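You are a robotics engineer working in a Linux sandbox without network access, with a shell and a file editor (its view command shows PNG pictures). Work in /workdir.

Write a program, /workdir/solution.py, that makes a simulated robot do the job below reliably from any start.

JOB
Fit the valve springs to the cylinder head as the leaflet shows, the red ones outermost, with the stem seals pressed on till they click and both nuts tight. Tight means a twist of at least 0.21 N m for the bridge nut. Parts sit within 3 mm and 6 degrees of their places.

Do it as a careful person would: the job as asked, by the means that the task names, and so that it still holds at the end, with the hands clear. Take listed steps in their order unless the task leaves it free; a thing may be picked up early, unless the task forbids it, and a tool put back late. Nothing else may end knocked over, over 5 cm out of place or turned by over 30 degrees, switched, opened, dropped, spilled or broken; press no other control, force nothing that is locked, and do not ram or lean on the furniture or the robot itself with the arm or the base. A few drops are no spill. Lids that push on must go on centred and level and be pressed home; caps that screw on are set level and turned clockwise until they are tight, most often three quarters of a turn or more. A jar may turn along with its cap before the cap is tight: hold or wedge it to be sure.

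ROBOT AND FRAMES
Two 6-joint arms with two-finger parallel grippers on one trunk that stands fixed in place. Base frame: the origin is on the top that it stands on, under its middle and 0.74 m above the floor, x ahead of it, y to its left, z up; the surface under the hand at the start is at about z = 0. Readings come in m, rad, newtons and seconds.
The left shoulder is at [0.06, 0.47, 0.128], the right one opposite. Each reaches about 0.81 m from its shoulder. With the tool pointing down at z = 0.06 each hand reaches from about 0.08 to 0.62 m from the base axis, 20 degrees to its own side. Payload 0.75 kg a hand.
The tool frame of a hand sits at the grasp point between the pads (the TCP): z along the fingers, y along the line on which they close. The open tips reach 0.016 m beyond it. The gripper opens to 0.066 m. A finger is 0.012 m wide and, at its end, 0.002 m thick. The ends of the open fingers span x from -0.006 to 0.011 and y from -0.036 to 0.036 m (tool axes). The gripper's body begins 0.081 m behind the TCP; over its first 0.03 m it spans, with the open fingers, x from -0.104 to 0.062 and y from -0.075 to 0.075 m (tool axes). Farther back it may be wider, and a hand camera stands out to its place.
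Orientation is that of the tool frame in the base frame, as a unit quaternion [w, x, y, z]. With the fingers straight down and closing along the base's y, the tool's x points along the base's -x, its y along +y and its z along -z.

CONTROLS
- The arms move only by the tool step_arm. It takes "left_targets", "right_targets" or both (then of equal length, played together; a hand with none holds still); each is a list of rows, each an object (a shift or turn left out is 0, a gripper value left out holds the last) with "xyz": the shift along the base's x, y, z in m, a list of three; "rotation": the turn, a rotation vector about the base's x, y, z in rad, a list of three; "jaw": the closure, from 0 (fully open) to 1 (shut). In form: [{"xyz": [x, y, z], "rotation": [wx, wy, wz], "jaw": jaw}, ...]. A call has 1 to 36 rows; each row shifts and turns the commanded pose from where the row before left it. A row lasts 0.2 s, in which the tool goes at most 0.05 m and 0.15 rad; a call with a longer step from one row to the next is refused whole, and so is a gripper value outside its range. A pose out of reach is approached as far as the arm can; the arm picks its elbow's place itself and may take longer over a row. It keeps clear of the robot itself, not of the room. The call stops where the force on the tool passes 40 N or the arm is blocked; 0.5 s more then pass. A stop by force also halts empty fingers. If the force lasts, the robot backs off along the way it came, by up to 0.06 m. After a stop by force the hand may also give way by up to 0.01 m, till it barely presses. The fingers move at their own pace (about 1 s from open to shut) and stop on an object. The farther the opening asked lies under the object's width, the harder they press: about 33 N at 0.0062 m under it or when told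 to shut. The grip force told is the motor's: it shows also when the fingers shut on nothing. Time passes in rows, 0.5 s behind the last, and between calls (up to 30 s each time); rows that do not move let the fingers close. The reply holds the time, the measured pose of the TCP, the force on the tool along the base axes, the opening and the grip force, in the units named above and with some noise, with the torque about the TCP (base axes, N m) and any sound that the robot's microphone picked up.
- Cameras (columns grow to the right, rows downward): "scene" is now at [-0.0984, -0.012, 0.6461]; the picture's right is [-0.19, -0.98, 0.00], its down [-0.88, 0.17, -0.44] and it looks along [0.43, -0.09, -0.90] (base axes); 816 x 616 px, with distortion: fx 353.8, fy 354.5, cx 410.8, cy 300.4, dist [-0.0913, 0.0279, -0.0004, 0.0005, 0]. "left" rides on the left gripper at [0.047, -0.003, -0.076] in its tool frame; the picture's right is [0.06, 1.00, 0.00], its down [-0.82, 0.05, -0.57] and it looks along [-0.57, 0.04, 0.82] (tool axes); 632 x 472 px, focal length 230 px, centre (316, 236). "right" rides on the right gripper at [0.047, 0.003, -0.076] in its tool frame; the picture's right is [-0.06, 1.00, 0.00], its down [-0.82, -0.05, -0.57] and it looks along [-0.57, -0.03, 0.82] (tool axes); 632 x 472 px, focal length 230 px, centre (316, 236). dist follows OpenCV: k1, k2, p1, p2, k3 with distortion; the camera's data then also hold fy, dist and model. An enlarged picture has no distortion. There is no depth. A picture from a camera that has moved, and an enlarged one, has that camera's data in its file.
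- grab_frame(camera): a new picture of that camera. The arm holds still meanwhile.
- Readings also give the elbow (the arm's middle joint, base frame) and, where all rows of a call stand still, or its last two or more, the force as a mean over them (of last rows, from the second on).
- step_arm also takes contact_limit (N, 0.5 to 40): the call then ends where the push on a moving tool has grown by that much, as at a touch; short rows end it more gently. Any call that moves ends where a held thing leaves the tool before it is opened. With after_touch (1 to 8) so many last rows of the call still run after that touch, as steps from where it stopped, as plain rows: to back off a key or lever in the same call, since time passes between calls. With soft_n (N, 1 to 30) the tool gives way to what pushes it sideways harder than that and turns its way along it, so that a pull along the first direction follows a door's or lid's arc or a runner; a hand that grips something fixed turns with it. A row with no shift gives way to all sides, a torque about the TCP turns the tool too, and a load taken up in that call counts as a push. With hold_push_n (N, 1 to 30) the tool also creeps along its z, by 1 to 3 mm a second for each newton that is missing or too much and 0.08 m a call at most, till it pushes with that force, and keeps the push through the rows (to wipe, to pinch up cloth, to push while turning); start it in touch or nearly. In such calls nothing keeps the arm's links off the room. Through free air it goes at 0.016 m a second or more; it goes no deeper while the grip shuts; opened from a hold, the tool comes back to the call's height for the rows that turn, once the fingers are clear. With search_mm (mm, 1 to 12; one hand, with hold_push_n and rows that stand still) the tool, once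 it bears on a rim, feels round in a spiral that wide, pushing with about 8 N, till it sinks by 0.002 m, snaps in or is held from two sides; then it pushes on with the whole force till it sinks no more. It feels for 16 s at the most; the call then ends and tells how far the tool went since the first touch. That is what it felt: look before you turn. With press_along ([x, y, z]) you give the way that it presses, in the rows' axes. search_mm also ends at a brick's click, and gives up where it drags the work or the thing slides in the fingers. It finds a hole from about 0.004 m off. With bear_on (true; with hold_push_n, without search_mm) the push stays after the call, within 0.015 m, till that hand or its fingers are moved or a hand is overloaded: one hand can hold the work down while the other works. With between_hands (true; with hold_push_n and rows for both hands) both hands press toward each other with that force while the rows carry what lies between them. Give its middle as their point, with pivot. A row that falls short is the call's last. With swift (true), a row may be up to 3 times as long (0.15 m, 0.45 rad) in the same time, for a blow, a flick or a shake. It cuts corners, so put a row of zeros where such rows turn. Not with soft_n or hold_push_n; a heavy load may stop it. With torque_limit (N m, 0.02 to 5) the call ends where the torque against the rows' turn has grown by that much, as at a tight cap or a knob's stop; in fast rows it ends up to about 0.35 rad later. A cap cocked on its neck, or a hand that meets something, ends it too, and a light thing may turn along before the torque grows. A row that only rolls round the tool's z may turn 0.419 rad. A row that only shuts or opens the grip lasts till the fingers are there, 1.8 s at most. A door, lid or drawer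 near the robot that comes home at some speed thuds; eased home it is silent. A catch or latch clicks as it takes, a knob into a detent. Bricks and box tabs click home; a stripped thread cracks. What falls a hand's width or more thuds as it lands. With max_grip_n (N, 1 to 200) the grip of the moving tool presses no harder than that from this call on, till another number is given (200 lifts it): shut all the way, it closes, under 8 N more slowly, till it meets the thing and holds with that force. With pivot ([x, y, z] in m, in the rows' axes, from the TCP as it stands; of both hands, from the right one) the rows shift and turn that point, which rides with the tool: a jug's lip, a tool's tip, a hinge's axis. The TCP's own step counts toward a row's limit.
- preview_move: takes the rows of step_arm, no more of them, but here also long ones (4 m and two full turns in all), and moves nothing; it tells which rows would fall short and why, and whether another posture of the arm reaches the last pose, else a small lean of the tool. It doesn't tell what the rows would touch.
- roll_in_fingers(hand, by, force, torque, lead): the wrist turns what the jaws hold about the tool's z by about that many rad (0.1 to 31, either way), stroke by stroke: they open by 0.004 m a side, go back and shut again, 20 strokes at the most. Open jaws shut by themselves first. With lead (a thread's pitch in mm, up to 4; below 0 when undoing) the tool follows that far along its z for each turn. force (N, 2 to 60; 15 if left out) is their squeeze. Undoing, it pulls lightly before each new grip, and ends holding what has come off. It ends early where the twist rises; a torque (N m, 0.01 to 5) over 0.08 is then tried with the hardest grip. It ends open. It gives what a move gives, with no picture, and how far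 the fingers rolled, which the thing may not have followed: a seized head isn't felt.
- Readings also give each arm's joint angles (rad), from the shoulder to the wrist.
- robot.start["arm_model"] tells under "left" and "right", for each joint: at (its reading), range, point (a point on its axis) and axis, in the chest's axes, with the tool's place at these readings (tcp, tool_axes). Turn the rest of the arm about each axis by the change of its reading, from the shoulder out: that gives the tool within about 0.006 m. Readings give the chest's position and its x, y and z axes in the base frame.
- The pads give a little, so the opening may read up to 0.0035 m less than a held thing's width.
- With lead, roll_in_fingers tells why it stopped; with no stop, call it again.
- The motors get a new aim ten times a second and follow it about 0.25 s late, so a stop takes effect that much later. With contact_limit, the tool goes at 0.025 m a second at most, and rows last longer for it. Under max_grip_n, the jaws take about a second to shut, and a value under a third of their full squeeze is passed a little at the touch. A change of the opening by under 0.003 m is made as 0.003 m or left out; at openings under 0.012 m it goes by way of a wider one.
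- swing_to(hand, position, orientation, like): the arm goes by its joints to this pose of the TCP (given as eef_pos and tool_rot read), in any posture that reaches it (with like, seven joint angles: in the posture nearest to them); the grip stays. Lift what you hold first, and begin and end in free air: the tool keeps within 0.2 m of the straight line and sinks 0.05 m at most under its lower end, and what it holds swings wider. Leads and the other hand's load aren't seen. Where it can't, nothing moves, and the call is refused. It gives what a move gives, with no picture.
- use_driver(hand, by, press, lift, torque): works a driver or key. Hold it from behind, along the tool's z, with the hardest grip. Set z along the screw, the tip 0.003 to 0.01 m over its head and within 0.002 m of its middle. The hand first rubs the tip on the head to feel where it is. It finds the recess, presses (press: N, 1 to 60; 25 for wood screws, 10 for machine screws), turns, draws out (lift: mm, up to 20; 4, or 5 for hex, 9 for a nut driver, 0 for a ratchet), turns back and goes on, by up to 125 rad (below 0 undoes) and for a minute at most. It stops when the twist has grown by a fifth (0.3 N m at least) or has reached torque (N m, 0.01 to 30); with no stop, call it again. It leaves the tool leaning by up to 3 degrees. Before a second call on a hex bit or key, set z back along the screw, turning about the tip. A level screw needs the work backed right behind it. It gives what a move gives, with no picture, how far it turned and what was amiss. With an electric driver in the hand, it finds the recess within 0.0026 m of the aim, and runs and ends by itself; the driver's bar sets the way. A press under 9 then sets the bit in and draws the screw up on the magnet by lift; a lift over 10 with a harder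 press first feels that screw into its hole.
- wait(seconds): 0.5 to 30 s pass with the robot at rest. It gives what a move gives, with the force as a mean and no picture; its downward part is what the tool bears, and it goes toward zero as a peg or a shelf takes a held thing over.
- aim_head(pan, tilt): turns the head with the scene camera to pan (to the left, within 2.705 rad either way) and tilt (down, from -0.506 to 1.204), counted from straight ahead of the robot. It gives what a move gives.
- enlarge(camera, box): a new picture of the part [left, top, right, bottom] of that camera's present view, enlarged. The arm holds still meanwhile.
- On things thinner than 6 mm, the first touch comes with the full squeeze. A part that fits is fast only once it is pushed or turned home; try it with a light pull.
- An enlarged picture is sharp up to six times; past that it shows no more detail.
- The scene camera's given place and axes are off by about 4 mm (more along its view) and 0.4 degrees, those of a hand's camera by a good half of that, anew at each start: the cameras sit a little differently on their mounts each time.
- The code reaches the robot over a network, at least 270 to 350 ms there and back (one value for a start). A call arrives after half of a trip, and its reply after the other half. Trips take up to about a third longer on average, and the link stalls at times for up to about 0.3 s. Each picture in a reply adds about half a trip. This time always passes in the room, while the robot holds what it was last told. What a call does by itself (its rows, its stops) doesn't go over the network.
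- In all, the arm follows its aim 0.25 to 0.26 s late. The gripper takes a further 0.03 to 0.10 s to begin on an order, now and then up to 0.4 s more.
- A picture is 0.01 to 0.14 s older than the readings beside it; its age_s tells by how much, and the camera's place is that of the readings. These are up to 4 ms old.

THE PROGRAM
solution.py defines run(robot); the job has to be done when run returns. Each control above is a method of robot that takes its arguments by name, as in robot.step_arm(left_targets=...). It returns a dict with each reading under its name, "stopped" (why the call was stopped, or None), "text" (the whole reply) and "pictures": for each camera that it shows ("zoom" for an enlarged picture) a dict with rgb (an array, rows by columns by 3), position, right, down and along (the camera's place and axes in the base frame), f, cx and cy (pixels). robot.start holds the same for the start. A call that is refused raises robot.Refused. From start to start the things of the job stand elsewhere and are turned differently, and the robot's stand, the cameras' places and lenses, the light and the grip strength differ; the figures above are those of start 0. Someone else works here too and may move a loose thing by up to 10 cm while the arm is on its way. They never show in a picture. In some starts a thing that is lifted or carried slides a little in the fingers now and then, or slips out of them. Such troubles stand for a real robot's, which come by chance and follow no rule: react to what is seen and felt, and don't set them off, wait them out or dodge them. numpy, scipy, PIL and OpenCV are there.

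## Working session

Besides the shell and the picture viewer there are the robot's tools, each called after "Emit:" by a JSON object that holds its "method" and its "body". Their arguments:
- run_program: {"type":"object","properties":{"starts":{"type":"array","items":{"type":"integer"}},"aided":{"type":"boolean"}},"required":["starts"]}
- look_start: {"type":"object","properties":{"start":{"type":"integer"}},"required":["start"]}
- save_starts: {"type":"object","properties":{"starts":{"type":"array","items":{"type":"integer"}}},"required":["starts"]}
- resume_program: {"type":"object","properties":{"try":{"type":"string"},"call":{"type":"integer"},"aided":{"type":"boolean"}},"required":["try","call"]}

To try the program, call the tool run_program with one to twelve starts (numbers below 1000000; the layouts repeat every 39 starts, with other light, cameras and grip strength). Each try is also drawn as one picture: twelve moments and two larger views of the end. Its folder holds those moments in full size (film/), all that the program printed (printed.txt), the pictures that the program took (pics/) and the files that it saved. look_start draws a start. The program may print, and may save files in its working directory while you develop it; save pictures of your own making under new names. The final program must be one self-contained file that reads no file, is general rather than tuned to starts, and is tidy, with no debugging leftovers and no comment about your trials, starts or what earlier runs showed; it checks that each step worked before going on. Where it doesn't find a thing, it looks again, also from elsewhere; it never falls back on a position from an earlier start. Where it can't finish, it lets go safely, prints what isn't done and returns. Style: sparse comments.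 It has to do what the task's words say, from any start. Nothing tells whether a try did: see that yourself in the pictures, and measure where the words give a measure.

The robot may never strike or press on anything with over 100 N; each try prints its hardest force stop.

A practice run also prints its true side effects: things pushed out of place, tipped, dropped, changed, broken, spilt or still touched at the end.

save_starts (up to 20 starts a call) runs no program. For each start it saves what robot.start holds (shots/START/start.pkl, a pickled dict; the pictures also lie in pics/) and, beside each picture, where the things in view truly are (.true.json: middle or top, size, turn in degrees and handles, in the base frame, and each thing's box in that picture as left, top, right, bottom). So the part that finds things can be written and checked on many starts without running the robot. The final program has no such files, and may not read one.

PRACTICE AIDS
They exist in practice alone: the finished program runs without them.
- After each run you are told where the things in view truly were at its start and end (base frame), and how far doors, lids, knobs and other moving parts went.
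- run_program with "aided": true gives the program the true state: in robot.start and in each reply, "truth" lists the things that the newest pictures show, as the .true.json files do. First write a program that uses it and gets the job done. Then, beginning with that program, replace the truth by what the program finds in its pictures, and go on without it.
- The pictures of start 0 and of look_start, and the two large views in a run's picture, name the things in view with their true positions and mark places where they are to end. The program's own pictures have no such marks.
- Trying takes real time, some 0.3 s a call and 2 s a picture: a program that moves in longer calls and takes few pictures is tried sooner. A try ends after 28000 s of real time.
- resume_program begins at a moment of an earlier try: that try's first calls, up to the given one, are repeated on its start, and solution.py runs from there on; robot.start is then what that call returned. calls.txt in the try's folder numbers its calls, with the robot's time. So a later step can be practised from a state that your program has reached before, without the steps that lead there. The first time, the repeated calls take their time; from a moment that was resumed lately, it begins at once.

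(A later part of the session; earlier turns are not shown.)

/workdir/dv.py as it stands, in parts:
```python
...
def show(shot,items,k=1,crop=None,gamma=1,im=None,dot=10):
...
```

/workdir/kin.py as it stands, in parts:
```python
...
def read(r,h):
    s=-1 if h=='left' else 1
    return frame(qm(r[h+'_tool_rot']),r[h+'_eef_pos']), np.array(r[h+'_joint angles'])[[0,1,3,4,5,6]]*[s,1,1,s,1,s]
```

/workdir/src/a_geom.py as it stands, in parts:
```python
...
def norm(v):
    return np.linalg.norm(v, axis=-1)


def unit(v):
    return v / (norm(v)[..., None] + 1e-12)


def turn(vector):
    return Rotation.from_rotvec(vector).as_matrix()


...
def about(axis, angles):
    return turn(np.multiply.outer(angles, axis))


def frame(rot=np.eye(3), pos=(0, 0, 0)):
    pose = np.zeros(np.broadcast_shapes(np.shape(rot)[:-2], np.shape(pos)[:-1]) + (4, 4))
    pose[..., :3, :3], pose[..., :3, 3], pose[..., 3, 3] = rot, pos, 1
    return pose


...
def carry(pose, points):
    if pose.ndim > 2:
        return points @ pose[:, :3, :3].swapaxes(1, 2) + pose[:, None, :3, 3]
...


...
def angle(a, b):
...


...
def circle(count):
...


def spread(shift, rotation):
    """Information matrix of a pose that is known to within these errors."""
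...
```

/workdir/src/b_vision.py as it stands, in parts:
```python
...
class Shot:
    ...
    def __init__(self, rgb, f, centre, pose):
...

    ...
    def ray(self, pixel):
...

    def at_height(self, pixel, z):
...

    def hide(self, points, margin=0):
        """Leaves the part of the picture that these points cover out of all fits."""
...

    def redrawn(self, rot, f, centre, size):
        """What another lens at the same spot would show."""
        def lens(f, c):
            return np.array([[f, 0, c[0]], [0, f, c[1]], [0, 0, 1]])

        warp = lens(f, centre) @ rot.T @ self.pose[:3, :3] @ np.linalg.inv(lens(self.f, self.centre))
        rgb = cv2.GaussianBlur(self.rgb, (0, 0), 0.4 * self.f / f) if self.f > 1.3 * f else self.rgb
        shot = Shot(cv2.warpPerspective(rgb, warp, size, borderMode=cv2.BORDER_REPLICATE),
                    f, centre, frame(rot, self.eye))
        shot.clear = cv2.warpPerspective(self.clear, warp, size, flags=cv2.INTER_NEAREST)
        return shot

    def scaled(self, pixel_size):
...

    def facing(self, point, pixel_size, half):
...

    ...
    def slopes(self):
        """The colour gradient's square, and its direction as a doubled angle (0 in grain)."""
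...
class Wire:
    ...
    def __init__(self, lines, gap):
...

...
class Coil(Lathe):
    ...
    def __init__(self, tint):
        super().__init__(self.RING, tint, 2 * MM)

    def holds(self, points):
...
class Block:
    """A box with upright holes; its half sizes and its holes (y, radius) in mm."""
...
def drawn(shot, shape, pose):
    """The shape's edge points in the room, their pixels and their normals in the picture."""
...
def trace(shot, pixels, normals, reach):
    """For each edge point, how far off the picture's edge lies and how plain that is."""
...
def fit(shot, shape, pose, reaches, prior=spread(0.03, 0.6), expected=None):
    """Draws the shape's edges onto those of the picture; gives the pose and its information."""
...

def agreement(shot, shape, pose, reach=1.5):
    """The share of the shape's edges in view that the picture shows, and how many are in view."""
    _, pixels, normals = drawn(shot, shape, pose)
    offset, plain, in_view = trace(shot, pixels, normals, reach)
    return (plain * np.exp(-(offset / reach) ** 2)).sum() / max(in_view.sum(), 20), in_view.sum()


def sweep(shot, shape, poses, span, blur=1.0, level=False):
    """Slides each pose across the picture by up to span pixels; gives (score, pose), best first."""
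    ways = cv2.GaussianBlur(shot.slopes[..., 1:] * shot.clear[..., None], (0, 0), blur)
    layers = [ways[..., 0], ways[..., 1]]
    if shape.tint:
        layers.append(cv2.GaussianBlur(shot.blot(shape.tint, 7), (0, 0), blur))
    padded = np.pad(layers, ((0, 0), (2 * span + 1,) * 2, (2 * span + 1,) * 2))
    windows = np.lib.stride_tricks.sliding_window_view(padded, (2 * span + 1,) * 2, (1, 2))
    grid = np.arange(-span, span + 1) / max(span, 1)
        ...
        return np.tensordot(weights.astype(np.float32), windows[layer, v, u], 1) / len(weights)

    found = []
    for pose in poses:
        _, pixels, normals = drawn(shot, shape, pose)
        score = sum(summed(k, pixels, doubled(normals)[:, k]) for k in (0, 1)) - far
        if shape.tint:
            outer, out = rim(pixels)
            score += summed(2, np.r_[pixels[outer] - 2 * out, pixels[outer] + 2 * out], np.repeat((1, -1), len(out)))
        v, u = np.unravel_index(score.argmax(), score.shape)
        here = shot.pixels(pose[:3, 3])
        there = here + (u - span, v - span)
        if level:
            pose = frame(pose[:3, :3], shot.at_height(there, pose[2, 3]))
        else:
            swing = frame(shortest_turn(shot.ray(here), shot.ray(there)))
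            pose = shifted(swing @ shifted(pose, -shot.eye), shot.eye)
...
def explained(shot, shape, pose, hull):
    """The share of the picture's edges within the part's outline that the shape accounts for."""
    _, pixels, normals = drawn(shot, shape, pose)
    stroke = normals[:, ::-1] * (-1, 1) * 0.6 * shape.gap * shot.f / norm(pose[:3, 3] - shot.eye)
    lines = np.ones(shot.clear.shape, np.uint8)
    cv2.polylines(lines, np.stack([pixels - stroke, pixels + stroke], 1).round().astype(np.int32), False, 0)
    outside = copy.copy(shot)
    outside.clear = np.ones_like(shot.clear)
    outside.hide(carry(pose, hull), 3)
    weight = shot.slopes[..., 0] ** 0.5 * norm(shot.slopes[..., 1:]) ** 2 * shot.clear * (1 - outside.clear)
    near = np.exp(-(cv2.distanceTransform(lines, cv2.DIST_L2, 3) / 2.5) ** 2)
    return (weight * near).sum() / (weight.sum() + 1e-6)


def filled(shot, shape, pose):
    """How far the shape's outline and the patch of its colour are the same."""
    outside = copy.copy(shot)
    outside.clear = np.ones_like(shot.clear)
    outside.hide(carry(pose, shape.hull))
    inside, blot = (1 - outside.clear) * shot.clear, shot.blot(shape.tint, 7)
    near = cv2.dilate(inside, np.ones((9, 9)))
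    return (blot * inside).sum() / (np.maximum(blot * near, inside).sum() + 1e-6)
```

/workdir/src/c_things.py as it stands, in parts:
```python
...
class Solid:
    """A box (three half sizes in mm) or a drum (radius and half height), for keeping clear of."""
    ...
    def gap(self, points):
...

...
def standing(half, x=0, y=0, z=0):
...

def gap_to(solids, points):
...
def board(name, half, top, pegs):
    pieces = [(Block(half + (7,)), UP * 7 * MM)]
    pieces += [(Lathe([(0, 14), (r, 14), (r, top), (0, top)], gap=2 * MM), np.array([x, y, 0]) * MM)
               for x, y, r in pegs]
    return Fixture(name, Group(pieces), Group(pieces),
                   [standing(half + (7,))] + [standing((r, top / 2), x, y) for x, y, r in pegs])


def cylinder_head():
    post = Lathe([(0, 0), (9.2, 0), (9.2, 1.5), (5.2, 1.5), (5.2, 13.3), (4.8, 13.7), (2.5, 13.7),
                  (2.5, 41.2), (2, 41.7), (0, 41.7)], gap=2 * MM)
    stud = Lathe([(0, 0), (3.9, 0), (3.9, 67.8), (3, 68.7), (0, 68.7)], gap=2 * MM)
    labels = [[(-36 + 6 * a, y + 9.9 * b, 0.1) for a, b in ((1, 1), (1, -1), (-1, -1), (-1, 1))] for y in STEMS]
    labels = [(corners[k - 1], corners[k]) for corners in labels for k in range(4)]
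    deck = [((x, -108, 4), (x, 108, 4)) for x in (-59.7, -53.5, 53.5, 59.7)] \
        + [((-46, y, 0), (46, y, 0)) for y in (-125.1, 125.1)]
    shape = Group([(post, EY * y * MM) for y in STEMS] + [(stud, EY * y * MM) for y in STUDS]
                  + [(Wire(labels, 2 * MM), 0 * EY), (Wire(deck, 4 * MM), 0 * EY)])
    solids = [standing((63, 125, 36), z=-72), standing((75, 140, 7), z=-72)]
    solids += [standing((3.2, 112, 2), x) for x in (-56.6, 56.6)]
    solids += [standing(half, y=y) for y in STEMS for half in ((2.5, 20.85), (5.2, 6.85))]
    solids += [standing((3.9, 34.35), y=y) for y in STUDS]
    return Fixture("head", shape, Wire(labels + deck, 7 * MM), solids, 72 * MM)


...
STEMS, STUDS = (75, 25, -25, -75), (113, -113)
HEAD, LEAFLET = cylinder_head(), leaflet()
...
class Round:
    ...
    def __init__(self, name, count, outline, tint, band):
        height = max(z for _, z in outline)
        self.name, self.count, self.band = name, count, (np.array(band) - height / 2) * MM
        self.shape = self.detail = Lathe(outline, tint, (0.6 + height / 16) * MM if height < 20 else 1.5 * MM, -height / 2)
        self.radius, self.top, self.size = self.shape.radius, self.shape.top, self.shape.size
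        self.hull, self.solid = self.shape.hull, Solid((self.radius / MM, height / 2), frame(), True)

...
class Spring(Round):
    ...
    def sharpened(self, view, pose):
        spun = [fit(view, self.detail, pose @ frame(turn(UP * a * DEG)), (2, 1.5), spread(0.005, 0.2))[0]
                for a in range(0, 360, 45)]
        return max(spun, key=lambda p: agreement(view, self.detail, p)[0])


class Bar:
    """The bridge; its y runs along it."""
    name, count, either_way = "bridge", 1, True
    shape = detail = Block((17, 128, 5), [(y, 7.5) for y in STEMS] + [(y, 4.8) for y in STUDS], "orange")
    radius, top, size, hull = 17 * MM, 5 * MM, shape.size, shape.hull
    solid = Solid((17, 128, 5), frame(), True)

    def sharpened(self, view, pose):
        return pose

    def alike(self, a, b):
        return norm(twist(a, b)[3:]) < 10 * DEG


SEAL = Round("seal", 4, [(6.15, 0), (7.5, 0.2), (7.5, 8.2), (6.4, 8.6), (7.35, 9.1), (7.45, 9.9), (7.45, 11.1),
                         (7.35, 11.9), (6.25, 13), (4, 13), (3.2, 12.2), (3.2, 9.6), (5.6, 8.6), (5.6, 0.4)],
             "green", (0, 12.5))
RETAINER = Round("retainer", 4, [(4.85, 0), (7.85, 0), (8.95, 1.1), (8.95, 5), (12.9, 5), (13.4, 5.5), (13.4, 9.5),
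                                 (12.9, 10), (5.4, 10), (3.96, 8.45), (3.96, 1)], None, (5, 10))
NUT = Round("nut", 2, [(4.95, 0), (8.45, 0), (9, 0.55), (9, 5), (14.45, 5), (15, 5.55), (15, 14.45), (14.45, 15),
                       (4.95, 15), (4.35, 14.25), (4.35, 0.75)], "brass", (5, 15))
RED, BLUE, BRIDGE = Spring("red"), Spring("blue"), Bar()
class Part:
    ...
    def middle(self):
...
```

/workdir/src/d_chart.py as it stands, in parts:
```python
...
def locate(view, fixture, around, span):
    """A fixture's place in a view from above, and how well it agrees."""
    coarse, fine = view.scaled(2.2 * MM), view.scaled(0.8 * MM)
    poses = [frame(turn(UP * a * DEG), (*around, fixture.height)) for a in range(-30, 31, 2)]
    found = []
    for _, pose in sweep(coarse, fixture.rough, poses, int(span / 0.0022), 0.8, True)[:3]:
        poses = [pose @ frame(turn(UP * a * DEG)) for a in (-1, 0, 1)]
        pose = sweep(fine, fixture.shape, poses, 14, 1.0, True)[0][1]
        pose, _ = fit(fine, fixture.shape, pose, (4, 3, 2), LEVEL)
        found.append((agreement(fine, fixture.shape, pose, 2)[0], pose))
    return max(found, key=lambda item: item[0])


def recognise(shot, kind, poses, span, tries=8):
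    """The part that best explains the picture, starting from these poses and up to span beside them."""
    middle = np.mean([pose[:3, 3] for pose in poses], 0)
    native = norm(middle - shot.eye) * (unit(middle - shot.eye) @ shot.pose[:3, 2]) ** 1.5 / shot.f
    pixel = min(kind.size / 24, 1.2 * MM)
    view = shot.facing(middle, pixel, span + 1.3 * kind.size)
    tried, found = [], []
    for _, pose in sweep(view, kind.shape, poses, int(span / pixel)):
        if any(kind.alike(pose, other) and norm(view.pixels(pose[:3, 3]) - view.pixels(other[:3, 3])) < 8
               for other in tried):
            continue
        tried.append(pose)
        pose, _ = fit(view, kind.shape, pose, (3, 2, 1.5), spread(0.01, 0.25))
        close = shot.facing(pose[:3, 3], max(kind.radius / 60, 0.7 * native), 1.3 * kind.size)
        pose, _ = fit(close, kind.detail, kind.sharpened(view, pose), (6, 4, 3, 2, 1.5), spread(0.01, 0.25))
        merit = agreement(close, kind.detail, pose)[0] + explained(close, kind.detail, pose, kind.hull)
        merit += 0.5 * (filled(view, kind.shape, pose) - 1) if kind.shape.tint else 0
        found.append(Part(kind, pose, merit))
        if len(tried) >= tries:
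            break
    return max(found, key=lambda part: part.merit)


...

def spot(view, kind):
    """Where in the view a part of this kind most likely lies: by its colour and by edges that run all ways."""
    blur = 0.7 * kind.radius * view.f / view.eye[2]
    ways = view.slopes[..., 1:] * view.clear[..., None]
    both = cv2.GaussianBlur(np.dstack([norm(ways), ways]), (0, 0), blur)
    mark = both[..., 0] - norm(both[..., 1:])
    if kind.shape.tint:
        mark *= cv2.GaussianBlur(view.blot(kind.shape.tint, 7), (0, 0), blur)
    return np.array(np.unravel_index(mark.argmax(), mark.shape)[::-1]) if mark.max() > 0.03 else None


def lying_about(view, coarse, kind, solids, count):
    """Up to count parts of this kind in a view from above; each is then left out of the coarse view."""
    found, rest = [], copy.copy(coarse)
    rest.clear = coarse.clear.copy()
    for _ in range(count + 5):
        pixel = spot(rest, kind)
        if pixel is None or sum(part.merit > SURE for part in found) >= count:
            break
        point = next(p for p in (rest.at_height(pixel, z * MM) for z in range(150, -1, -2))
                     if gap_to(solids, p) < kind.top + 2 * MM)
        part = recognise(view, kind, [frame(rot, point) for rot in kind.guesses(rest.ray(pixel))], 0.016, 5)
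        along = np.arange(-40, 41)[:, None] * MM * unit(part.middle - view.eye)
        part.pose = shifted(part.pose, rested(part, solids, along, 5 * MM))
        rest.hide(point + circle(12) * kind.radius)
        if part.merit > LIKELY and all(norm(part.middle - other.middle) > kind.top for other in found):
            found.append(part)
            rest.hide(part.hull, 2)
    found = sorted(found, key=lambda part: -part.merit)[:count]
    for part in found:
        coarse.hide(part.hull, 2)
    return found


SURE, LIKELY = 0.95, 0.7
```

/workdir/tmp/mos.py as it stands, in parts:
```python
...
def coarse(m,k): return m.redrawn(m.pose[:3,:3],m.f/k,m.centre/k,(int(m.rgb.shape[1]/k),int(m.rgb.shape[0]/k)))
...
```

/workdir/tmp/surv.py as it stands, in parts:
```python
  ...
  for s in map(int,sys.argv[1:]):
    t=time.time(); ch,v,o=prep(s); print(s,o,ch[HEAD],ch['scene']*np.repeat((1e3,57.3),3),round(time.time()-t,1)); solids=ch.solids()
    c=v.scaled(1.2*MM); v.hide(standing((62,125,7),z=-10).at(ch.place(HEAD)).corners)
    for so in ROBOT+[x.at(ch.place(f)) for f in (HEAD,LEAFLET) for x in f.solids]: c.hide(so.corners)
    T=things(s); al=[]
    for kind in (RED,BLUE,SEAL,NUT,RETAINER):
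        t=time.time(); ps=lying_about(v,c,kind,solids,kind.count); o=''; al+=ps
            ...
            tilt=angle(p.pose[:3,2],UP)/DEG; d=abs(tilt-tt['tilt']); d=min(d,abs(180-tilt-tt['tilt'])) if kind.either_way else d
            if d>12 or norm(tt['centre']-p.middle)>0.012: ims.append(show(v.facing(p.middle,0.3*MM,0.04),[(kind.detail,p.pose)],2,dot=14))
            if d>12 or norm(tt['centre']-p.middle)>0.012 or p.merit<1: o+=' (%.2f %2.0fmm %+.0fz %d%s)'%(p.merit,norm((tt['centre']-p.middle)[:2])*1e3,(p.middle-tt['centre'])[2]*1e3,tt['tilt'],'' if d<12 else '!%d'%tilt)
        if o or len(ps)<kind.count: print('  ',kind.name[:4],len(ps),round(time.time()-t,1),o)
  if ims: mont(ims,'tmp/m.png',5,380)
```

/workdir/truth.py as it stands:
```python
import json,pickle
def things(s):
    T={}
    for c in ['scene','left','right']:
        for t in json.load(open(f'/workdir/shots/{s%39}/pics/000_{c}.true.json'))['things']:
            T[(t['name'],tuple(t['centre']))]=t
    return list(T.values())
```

View /workdir/tmp/m.png

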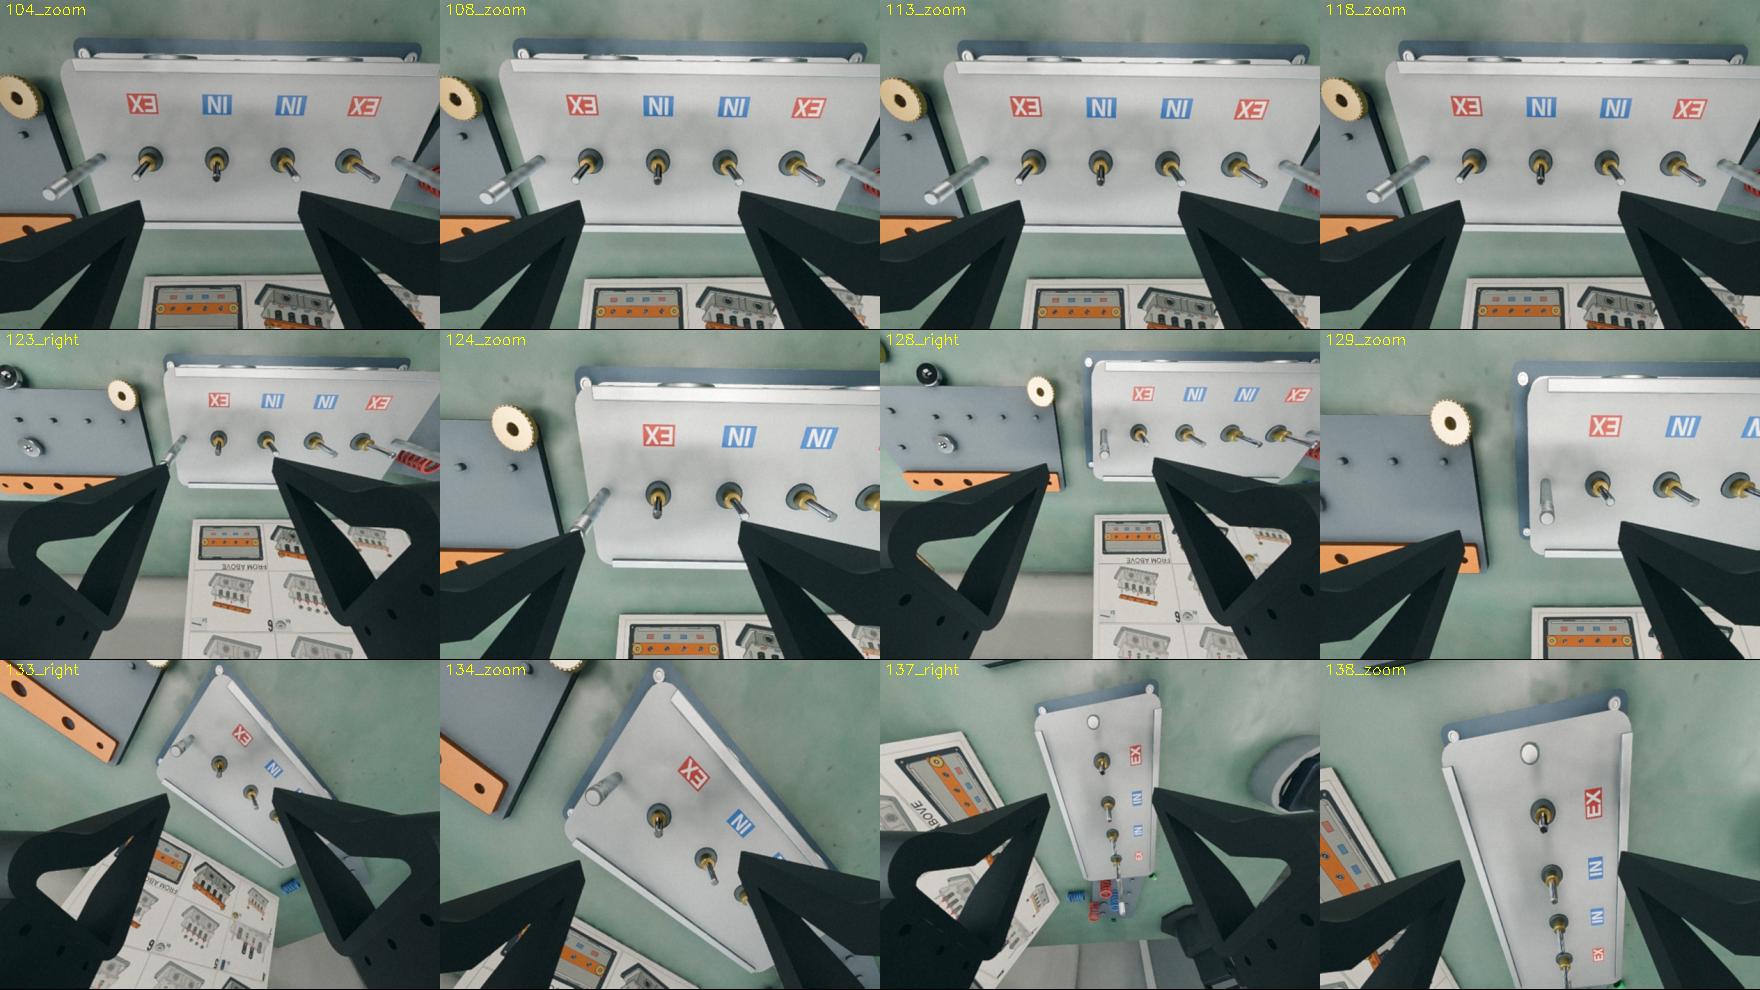

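```bash
cd /workdir; python3 - <<'E'
p='/workdir/src/b_vision.py'; s=open(p).read()
a=s.index('def agreement('); b=s.index('def sweep(')
s=s[:a]+'''def agreement(shot, shape, pose, reach=1.5):
    """The share of the shape's edges in view that the picture shows, in the direction that fares worst."""
    _, pixels, normals = drawn(shot, shape, pose)
    offset, plain, in_view = trace(shot, pixels, normals, reach)
    weights = (normals @ circle(12)[:6, :2].T) ** 2 * in_view[:, None]
    return ((plain * np.exp(-(offset / reach) ** 2)) @ weights / (weights.sum(0) + 3 + 0.04 * in_view.sum())).min()


'''+s[b:]
s=s.replace('''    def redrawn(self''','''    def copy(self, masks=True):
        shot = copy.copy(self)
        shot.clear = self.clear.copy() if masks else np.ones_like(self.clear)
        return shot

    def covered(self, points, margin=0):
        rest = self.copy(masks=False)
        rest.hide(points, margin)
        return self.clear * (1 - rest.clear)

    def redrawn(self''')
s=s.replace('''    outside = copy.copy(shot)
    outside.clear = np.ones_like(shot.clear)
    outside.hide(carry(pose, hull), 3)
    weight = shot.slopes[..., 0] ** 0.5 * norm(shot.slopes[..., 1:]) ** 2 * shot.clear * (1 - outside.clear)
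''','''    weight = shot.slopes[..., 0] ** 0.5 * norm(shot.slopes[..., 1:]) ** 2 * shot.covered(carry(pose, hull), 3)
''')
s=s.replace('''    outside = copy.copy(shot)
    outside.clear = np.ones_like(shot.clear)
    outside.hide(carry(pose, shape.hull))
    inside, blot = (1 - outside.clear) * shot.clear, shot.blot(shape.tint, 7)
''','''    inside, blot = shot.covered(carry(pose, shape.hull)), shot.blot(shape.tint, 7)
''')
open(p,'w').write(s)
p='/workdir/src/c_things.py'; s=open(p).read()
s=s.replace("[standing(half + (7,))] + [standing((r, top / 2), x, y)","[standing(half + (27,), z=-40)] + [standing((r, top / 2), x, y)")
s=s.replace("[standing((63, 125, 36), z=-72), standing((75, 140, 7), z=-72)]","[standing((63, 125, 36), z=-72), standing((75, 140, 27), z=-112)]")
s=s.replace('''        self.hull, self.solid =''','''        self.pixel, self.span = self.size / 24, 16 * MM
        self.hull, self.solid =''')
a=s.index('class Bar:'); b=s.index('SEAL = ')
s=s[:a]+'''class Bar:
    """The bridge; its y runs along it."""
    name, count, either_way = "bridge", 1, True
    shape = detail = Block((17, 128, 5), [(y, 7.5) for y in STEMS] + [(y, 4.8) for y in STUDS], "orange")
    radius, top, size, pixel, span = 17 * MM, 5 * MM, shape.size, 2.2 * MM, 0.13
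    hull = np.array(list(itertools.product((-17, 0, 17), range(-128, 129, 8), (-5, 5)))) * MM
    solid = Solid((17, 128, 5), frame(), True)

    def guesses(self, ray):
        return about(UP, np.arange(0, 180, 3) * DEG)

    def sharpened(self, view, pose):
        rolled = [pose @ frame(turn(EY * a * DEG)) for a in range(-90, 90, 10)]
        rolled = [fit(view, self.shape, p, (6, 4, 3, 2), spread(0.01, 0.1))[0] for _, p in sweep(view, self.shape, rolled, 12)[:4]]
        return max(rolled, key=lambda p: agreement(view, self.shape, p))

    def alike(self, a, b):
        return abs(a[:3, 1] @ b[:3, 1]) > np.cos(4 * DEG)


'''+s[b:]
s=s.replace("key=lambda p: agreement(view, self.detail, p)[0])","key=lambda p: agreement(view, self.detail, p))")
s=s.replace("(2, 1.5), spread(0.005, 0.2))[0]\n                for a in range(0, 360, 45)]","(5, 3, 2), spread(0.005, 0.2))[0]\n                for a in range(0, 360, 60)]")
open(p,'w').write(s)
p='/workdir/src/d_chart.py'; s=open(p).read()
s=s.replace("agreement(fine, fixture.shape, pose, 2)[0]","agreement(fine, fixture.shape, pose, 2)")
a=s.index('def recognise('); b=s.index('def spot(')
s=s[:a]+'''def judged(close, kind, pose):
    merit = agreement(close, kind.detail, pose) + explained(close, kind.detail, pose, kind.hull)
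    return Part(kind, pose, merit + (0.5 * (filled(close, kind.shape, pose) - 1) if kind.shape.tint else 0))


def close_up(shot, kind, point):
    native = norm(point - shot.eye) * (unit(point - shot.eye) @ shot.pose[:3, 2]) ** 1.5 / shot.f
    return shot.facing(point, max(kind.radius / 50, kind.size / 300, 0.7 * native), 1.3 * kind.size)


def recognise(shot, kind, poses, span, tries=8):
    """The part that best explains the picture, starting from these poses and up to span beside them."""
    view = shot.facing(np.mean([pose[:3, 3] for pose in poses], 0), kind.pixel, span + 1.3 * kind.size)
    tried, found = [], []
    for _, pose in sweep(view, kind.shape, poses, int(span / kind.pixel)):
        if any(kind.alike(pose, other) and norm(view.pixels(pose[:3, 3]) - view.pixels(other[:3, 3])) < 8
               for other in tried):
            continue
        tried.append(pose)
        pose, _ = fit(view, kind.shape, pose, (3, 2, 1.5), spread(0.01, 0.25))
        close = close_up(shot, kind, pose[:3, 3])
        pose, _ = fit(close, kind.detail, kind.sharpened(close, pose), (6, 4, 3, 2, 1.5), spread(0.01, 0.25))
        found.append(judged(close, kind, pose))
        if len(tried) >= tries:
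            break
    return max(found, key=lambda part: part.merit + 0.08 * (abs(np.sin(2 * angle(part.pose[:3, 2], UP))) < 0.25))


def rested(part, solids, shifts, doubt):
    """The shift, of those given, that best lets the part lie on what is there."""
    hull = part.hull[::2]
    near = [solid for solid in solids if solid.gap(part.middle) < part.kind.size + norm(shifts).max()]
    gaps = gap_to(near, hull + shifts[:, None]).min(1)
    below = gap_to(near, np.r_[part.middle[:2], hull[:, 2].min()] + shifts)
    return shifts[(abs(gaps) / (0.3 * MM) + below.clip(0) / (2 * MM) + (norm(shifts) / doubt) ** 2).argmin()]


'''+s[b:]
s=s.replace('''    found, rest = [], copy.copy(coarse)
    rest.clear = coarse.clear.copy()
''','''    found, rest = [], coarse.copy()
''')
s=s.replace('''        point = next(p for p in (rest.at_height(pixel, z * MM) for z in range(150, -1, -2))
                     if gap_to(solids, p) < kind.top + 2 * MM)
        part = recognise(view, kind, [frame(rot, point) for rot in kind.guesses(rest.ray(pixel))], 0.016, 5)
        along = np.arange(-40, 41)''','''        line = rest.at_height(pixel, np.arange(0.13, -0.003, -0.002)[:, None])
        point = line[(gap_to(solids, line - UP * kind.top) < 0).argmax()]
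        part = recognise(view, kind, [frame(rot, point) for rot in kind.guesses(rest.ray(pixel))], kind.span, 5)
        along = np.arange(-30, 31)''').replace("along, 5 * MM))","along, 8 * MM))")
s=s.replace("        rest.hide(point + circle(12) * kind.radius)\n","        rest.hide(point + circle(12) * kind.radius)\n")
s=s.replace('''    for part in found:
        coarse.hide(part.hull, 2)
''','''    for part in found:
        coarse.hide(part.hull, 2)
        view.hide(part.hull)
''').replace("SURE, LIKELY = 0.95, 0.7","SURE, LIKELY = 0.9, 0.55")
open(p,'w').write(s)
p='/workdir/tmp/surv.py'; s=open(p).read()
s=s.replace("(RED,BLUE,SEAL,NUT,RETAINER)","(BRIDGE,RED,BLUE,SEAL,NUT,RETAINER)").replace("p.merit<1:","p.merit<0.9:").replace("v.facing(p.middle,0.3*MM,0.04)","v.facing(p.middle,kind.size/100,kind.size+0.02)").replace("print(s,o,ch[HEAD],ch['scene']*np.repeat((1e3,57.3),3),round(time.time()-t,1))","print(s,o)")
open(p,'w').write(s)
E
./py tmp/surv.py 1 2 3 4 6 7 10 11
```

```text
1  head 0.65 spri 0.59 reta 0.53 leaf 0.76
   seal 4 1.8  (1.01  6mm +13z 0)
   nut 2 2.5  (0.87  9mm -0z 0)
2  head 0.56 spri 0.65 reta 0.61 leaf 0.76
   brid 1 1.7  (0.92 14mm +9z 41)
   blue 2 2.8  (0.86 19mm +9z 90!50)
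3  head 0.70 spri 0.61 reta 0.61 leaf 0.78
   brid 1 1.8  (0.57 23mm +32z 14)
4  head 0.70 spri 0.59 reta 0.63 leaf 0.78
   red  2 1.9  (0.72  4mm +11z 90!36)
   nut 2 2.4  (0.66 241mm -1z 0!49)
   reta 4 1.1  (0.98 338mm -9z 32!49)
6  head 0.72 spri 0.69 reta 0.60 leaf 0.77
   reta 4 1.2  (0.92 346mm -5z 37)
7  head 0.69 spri 0.66 reta 0.62 leaf 0.75
   brid 1 1.7  (0.87 42mm -37z 0)
   blue 2 1.8  (0.88  5mm +1z 90) (0.87  5mm -0z 0)
   seal 4 2.1  (0.86 14mm +13z 0) (0.61  7mm +0z 92)
10  head 0.71 spri 0.67 reta 0.62 leaf 0.67
   nut 2 2.4  (0.68 465mm +3z 90!43)
11  head 0.65 spri 0.62 reta 0.64 leaf 0.66
   brid 1 3.2  (0.91 32mm -38z 5)
   reta 4 1.1  (1.01 331mm +4z 0!41)
```

View /workdir/tmp/m.png

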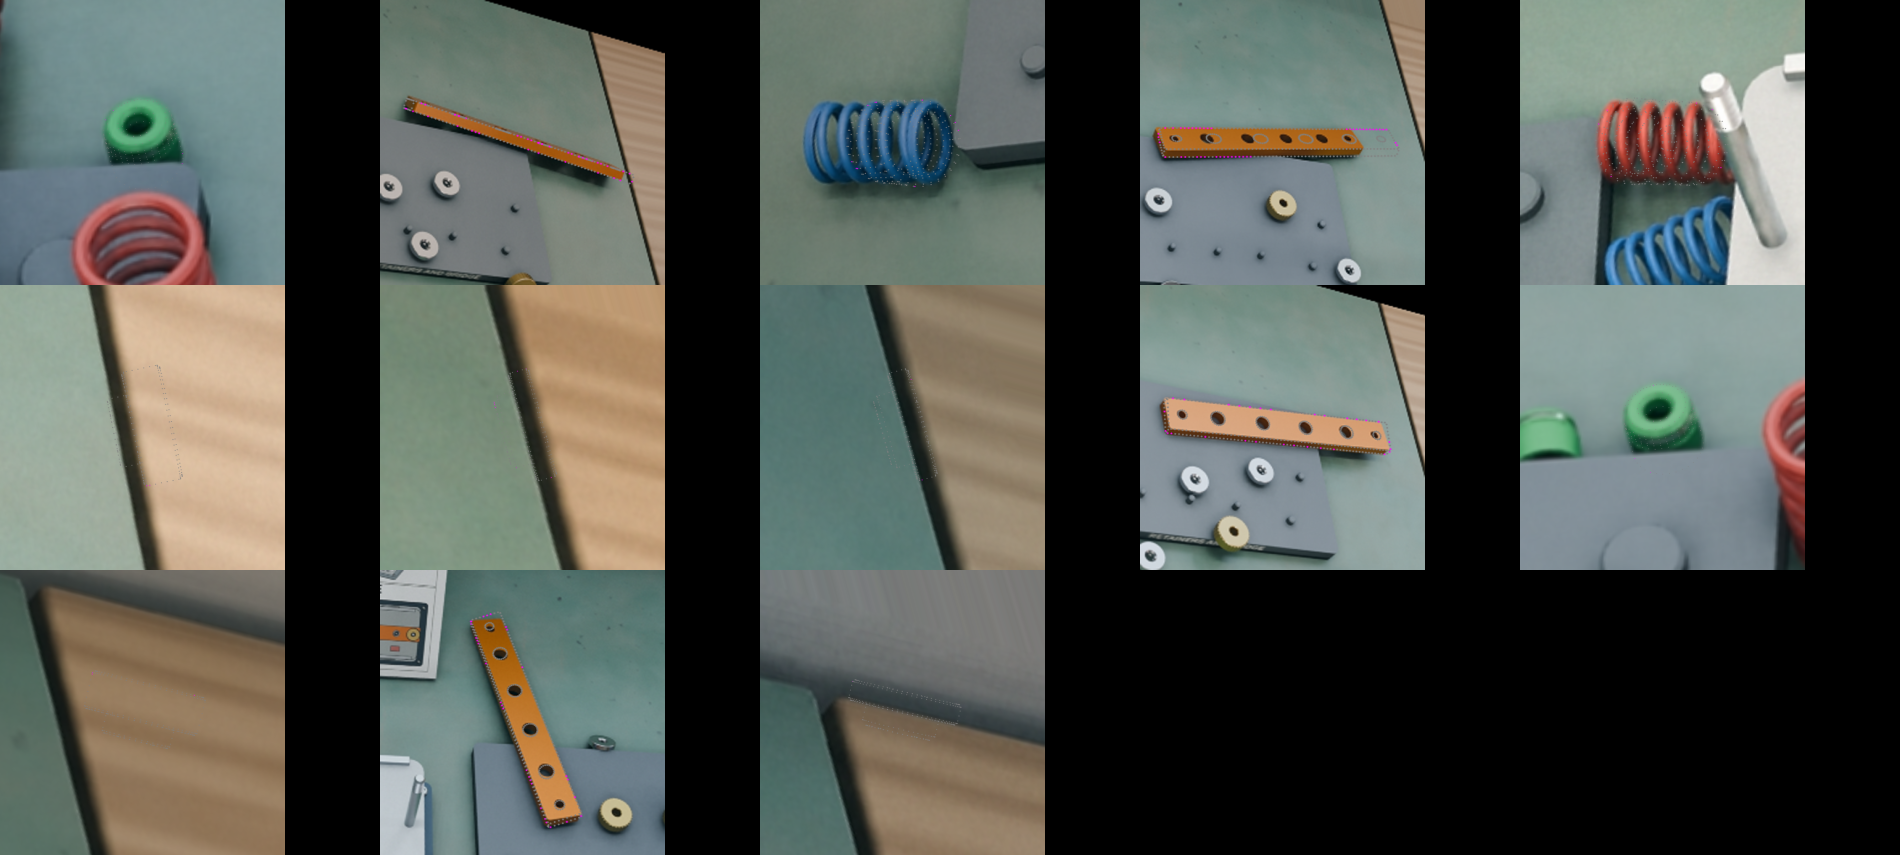

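```bash
cd /workdir; python3 - <<'E'
p='/workdir/src/c_things.py'; s=open(p).read()
s=s.replace('''    def sharpened(self, view, pose):
        return pose

    def alike(self, a, b):
        return angle''','''    def variants(self, view, pose):
        return [fit(view, self.shape, pose, (3, 2, 1.5), spread(0.01, 0.25))[0]]

    def alike(self, a, b):
        return angle''')
a=s.index("    def sharpened(self, view, pose):\n        spun"); b=s.index('class Bar')
s=s[:a]+'''    def variants(self, view, pose):
        spun = [pose @ frame(rot) for rot in about(UP, np.arange(0, 360, 45) * DEG)]
        return [fit(view, self.detail, p, (2, 1.5, 1.5), spread(0.005, 0.2))[0]
                for _, p in sweep(view, self.detail, spun, 5, 0.6)[:2]]


'''+s[b:]
a=s.index("    def sharpened(self, view, pose):\n        rolled"); b=s.index('    def alike(self, a, b):\n        return abs')
s=s[:a]+'''    def variants(self, view, pose):
        turns = itertools.product((-5, 0, 5), range(-90, 90, 12), (-1.5, 0, 1.5))
        poses = [pose @ frame(about(UP, c * DEG) @ about(EX, a * DEG) @ about(EY, b * DEG)) for a, b, c in turns]
        return [p for _, p in sweep(view, self.shape, poses, 10, 0.6)[:3]]

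'''+s[b:]
s=s.replace("shape.size, 2.2 * MM, 0.13","shape.size, 1.8 * MM, 0.13")
s=s.replace('''        super().__init__(self.RING, tint, 2 * MM)
''','XX')
open(p,'w').write(s)
p='/workdir/src/b_vision.py'; s=open(p).read()
s=s.replace("(5, 3, 2)","(5, 3, 2)")
open(p,'w').write(s)
p='/workdir/src/d_chart.py'; s=open(p).read()
a=s.index('def judged('); b=s.index('def close_up(')
s=s[:a]+'''def judged(close, kind, pose):
    merit = agreement(close, kind.detail, pose) * explained(close, kind.detail, pose, kind.hull)
    return Part(kind, pose, merit * (filled(close, kind.shape, pose) ** 0.5 if kind.shape.tint else 1))


'''+s[b:]
s=s.replace('''        pose, _ = fit(view, kind.shape, pose, (3, 2, 1.5), spread(0.01, 0.25))
        close = close_up(shot, kind, pose[:3, 3])
        pose, _ = fit(close, kind.detail, kind.sharpened(close, pose), (6, 4, 3, 2, 1.5), spread(0.01, 0.25))
        found.append(judged(close, kind, pose))
''','''        close = close_up(shot, kind, pose[:3, 3])
        for variant in kind.variants(view, pose):
            found.append(judged(close, kind, fit(close, kind.detail, variant, (5, 4, 3, 2, 1.5), spread(0.006, 0.2))[0]))
''').replace("part.merit + 0.08 * (abs(np.sin(2 * angle(part.pose[:3, 2], UP))) < 0.25))","part.merit * (1.15 if abs(np.sin(2 * angle(part.pose[:3, 2], UP))) < 0.25 else 1))")
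s=s.replace("SURE, LIKELY = 0.9, 0.55","SURE, LIKELY = 0.22, 0.07")
open(p,'w').write(s)
p='/workdir/tmp/surv.py'; s=open(p).read()
s=s.replace("p.merit<0.9:","p.merit<0.22:").replace("c=v.scaled(1.2*MM);","c=v.scaled(1.2*MM); v0=v.copy();").replace("show(v.facing","show(v0.facing").replace("if o or len(ps)<kind.count: print('  ',kind.name[:4],len(ps),round(time.time()-t,1),o)","print(kind.name[:4],'%.1fs'%(time.time()-t),' '.join('%.2f'%p.merit for p in ps),o,end=' | ')").replace("print(s,o)","print('\\n',s,end=' ')")
open(p,'w').write(s)
E
./py tmp/surv.py 1 2 3 4 6 7 10 11
```

```text
 1 brid 2.4s 0.50  | red  1.7s 0.31 0.19  (0.19  5mm +1z 90) | blue 1.6s 0.36 0.31  | seal 1.7s 0.35 0.31 0.26 0.19  (0.26  6mm +13z 0) (0.19  5mm +1z 90) | nut 2.2s 0.23 0.14  (0.14  9mm -0z 0) | reta 1.3s 0.47 0.46 0.44 0.41  | 
 2 brid 2.5s 0.32  (0.32 33mm +29z 41) | red  1.6s 0.20 0.11  (0.20  6mm +0z 90) (0.11  2mm +4z 68!37) | blue 2.3s 0.29 0.13  (0.13 21mm +10z 90!46) | seal 1.5s 0.30 0.30 0.28 0.27  | nut 1.9s 0.48 0.34  | reta 1.0s 0.46 0.46 0.45 0.37  | 
 3 brid 5.1s 0.22  (0.22 31mm -31z 14) | red  1.5s 0.39 0.14  (0.14  3mm +4z 67!45) | blue 1.5s 0.29 0.24  | seal 1.5s 0.34 0.28 0.28 0.18  (0.18  2mm +1z 90) | nut 1.7s 0.24 0.22  | reta 1.0s 0.47 0.47 0.46 0.43  | 
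 4 brid 9.5s 0.21  (0.21 40mm -33z 5) | red  1.5s 0.29 0.08  (0.08  3mm +8z 90!64) | blue 1.6s 0.30 0.11  (0.11  3mm +5z 67!51) | seal 1.9s 0.39 0.38 0.32 0.31  | nut 2.2s 0.39  | reta 1.5s 0.46 0.43 0.25 0.25  (0.25 10mm +34z 0) | 
 6 brid 2.4s 0.44  | red  1.6s 0.36 0.16  (0.16  2mm -0z 90) | blue 1.6s 0.31 0.15  (0.15  2mm +2z 90) | seal 1.6s 0.41 0.35 0.32 0.26  | nut 2.2s 0.28 0.19  (0.19  2mm -0z 0) | reta 1.4s 0.48 0.46 0.46 0.42  | 
 7 brid 5.0s 0.24  (0.24 29mm -26z 0) | red  1.5s 0.28 0.17  (0.17  5mm +0z 90) | blue 1.6s 0.26 0.22  (0.22  4mm -0z 90) | seal 1.6s 0.25 0.25 0.20 0.10  (0.20 14mm +13z 0) (0.10 14mm +16z 92!129) | nut 1.9s 0.21 0.19  (0.21  5mm -1z 0) (0.19  4mm -0z 0) | reta 1.0s 0.47 0.45 0.44 0.44  | 
 10 brid 5.1s 0.13  (0.13  7mm +13z 0) | red  1.6s 0.28 0.26  | blue 1.7s 0.34 0.17  (0.17  2mm +1z 90) | seal 1.8s 0.37 0.36 0.36 0.27  | nut 2.2s 0.43  | reta 1.0s 0.47 0.46 0.45 0.44  | 
 11 brid 4.6s 0.17  (0.17 32mm -38z 5) | red  1.5s 0.35 0.25  | blue 1.6s 0.40 0.39  | seal 1.5s 0.38 0.30 0.28 0.27  | nut 2.1s 0.32 0.21  (0.21  3mm -0z 0) | reta 2.1s 0.50 0.49 0.46 0.14  (0.14 295mm +5z 0!49) | 
```

View /workdir/tmp/m.png

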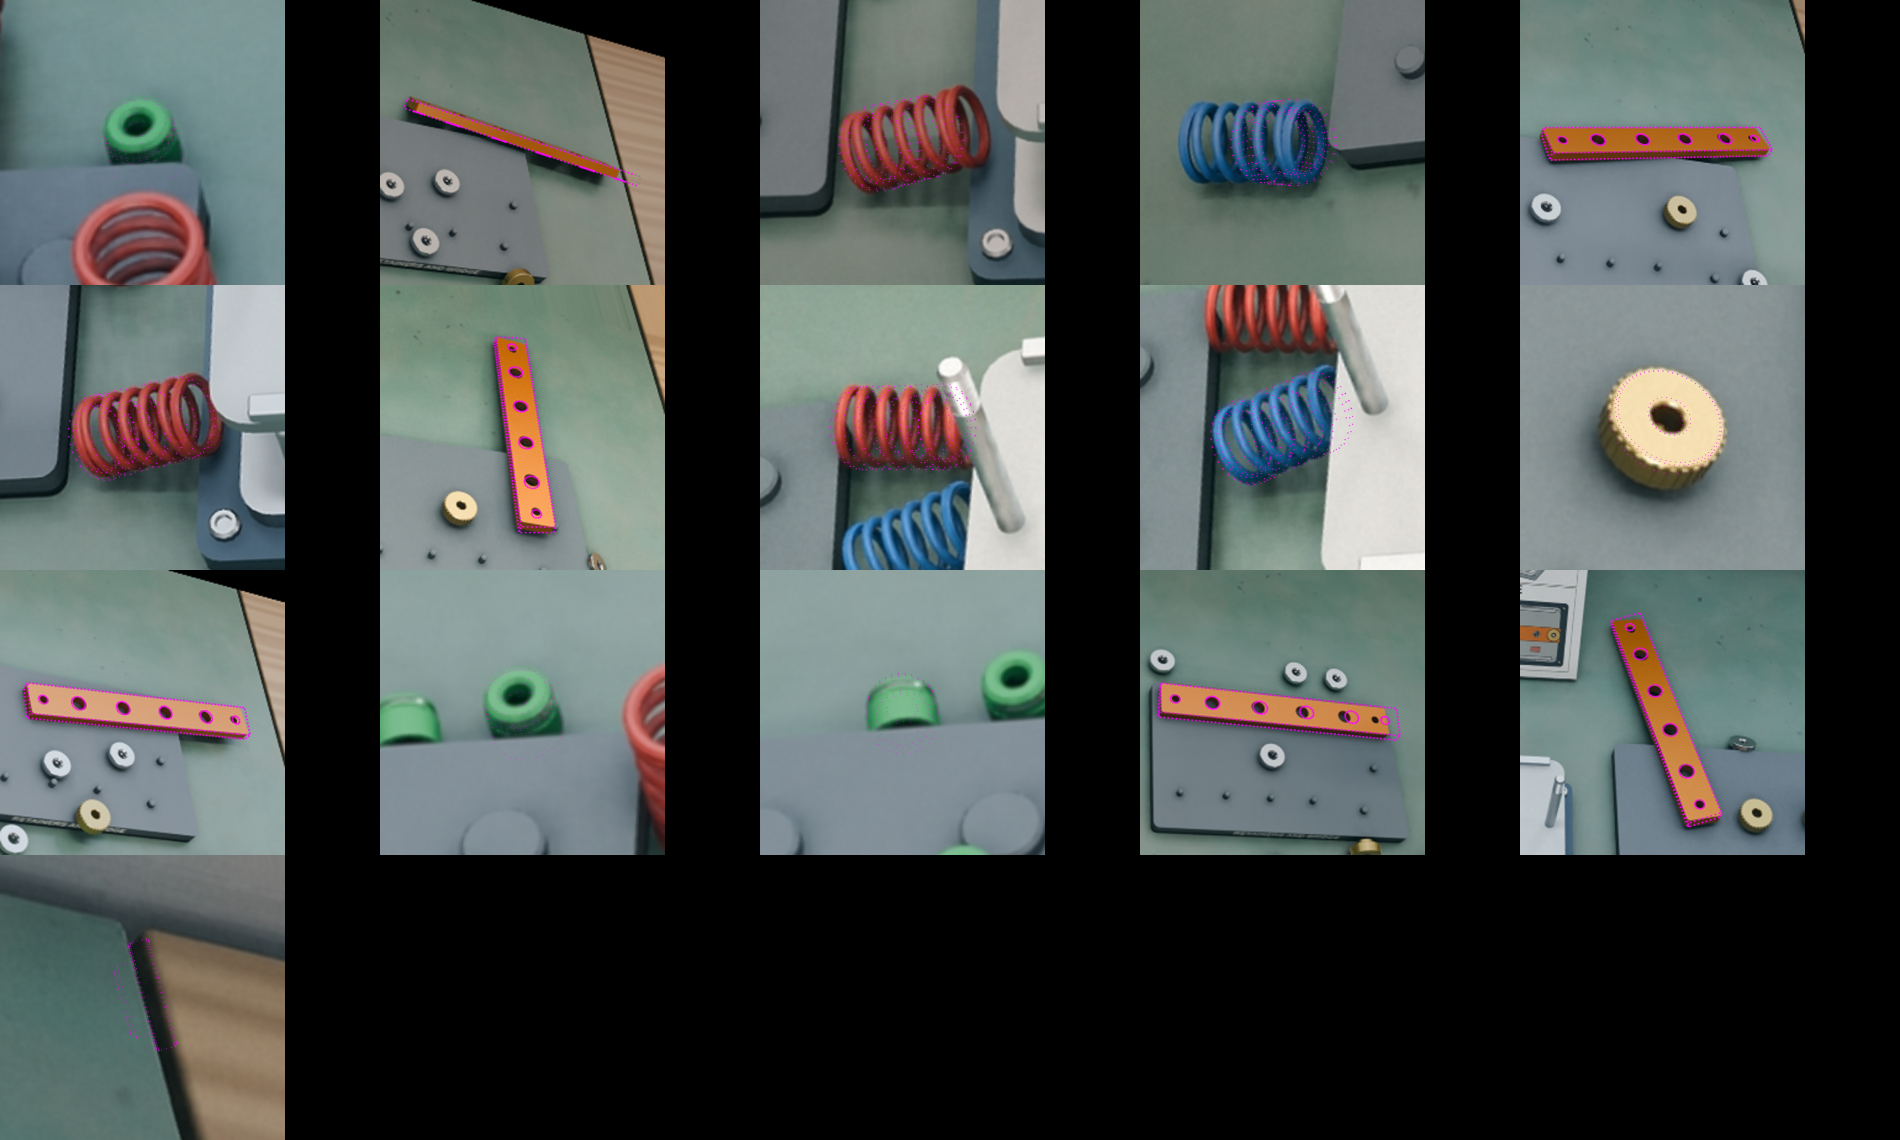

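```bash
cd /workdir; python3 - <<'E'
p='/workdir/src/d_chart.py'; s=open(p).read()
s=s.replace("poses, int(span / kind.pixel)):","poses, int(span / kind.pixel), level=span > 0.03):")
s=s.replace("(filled(close, kind.shape, pose) ** 0.5 if kind.shape.tint else 1)","(filled(view, kind.shape, pose) if kind.shape.tint else 1)").replace("def judged(close, kind","def judged(view, close, kind").replace("judged(close, kind, fit","judged(view, close, kind, fit")
s=s.replace("SURE, LIKELY = 0.22, 0.07","SURE, LIKELY = 0.18, 0.05")
open(p,'w').write(s)
p='/workdir/src/b_vision.py'; s=open(p).read()
s=s.replace("np.repeat((1, -1), len(out)))","np.repeat((3, -3), len(out)))").replace("near = cv2.dilate(inside, np.ones((9, 9)))","near = cv2.dilate(inside, np.ones((15, 15)))")
open(p,'w').write(s)
p='/workdir/tmp/surv.py'; s=open(p).read()
s=s.replace("p.merit<0.22:","p.merit<0.0:")
open(p,'w').write(s)
E
./py tmp/surv.py 1 2 3 4 6 7 10 11
```

```text
 1 brid 2.2s 0.44  | red  1.7s 0.29 0.17  | blue 1.8s 0.35 0.29  | seal 2.0s 0.31 0.30 0.19 0.18  (0.19  6mm +13z 0) | nut 2.3s 0.11  | reta 1.4s 0.47 0.46 0.44 0.41  | 
 2 brid 2.2s 0.24  (0.24 14mm +9z 41) | red  1.5s 0.12 0.12  (0.12  9mm +10z 90!21) (0.12  8mm +11z 68) | blue 1.5s 0.27 0.12  (0.12  9mm +5z 90!72) | seal 1.5s 0.23 0.23 0.22 0.20  | nut 2.0s 0.46 0.30  | reta 1.0s 0.46 0.46 0.45 0.37  | 
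 3 brid 2.2s 0.50  | red  1.6s 0.36 0.25  | blue 1.6s 0.25 0.23  | seal 1.5s 0.25 0.21 0.20 0.17  | nut 2.2s 0.13 0.13  | reta 1.0s 0.47 0.47 0.46 0.43  | 
 4 brid 2.1s 0.52  | red  1.5s 0.27 0.07  (0.07  3mm +11z 90!35) | blue 1.5s 0.27 0.10  (0.10  2mm +5z 67!50) | seal 1.7s 0.37 0.35 0.30 0.25  | nut 2.2s 0.36  | reta 1.4s 0.46 0.43 0.25 0.25  (0.25 10mm +34z 0) | 
 6 brid 2.2s 0.51  | red  1.6s 0.32 0.14  | blue 1.6s 0.29 0.14  | seal 1.7s 0.38 0.27 0.26 0.19  | nut 2.2s 0.11  (0.11  5mm +7z 0!75) | reta 1.4s 0.48 0.46 0.46 0.42  | 
 7 brid 2.3s 0.45  | red  1.5s 0.25 0.15  | blue 1.6s 0.19 0.19  | seal 1.9s 0.18 0.18 0.14  (0.14 14mm +14z 0) | nut 1.9s 0.11 0.09  | reta 1.0s 0.47 0.45 0.44 0.44  | 
 10 brid 2.3s 0.47  | red  1.6s 0.21 0.17  | blue 1.6s 0.30 0.14  | seal 1.7s 0.36 0.33 0.29 0.16  | nut 2.3s 0.39  | reta 1.0s 0.47 0.46 0.45 0.44  | 
 11 brid 2.3s 0.51  | red  1.6s 0.32 0.22  | blue 1.6s 0.36 0.32  | seal 1.6s 0.35 0.23 0.23 0.21  | nut 2.2s 0.23 0.11  | reta 2.1s 0.50 0.49 0.46 0.14  (0.14 295mm +5z 0!49) | 
```

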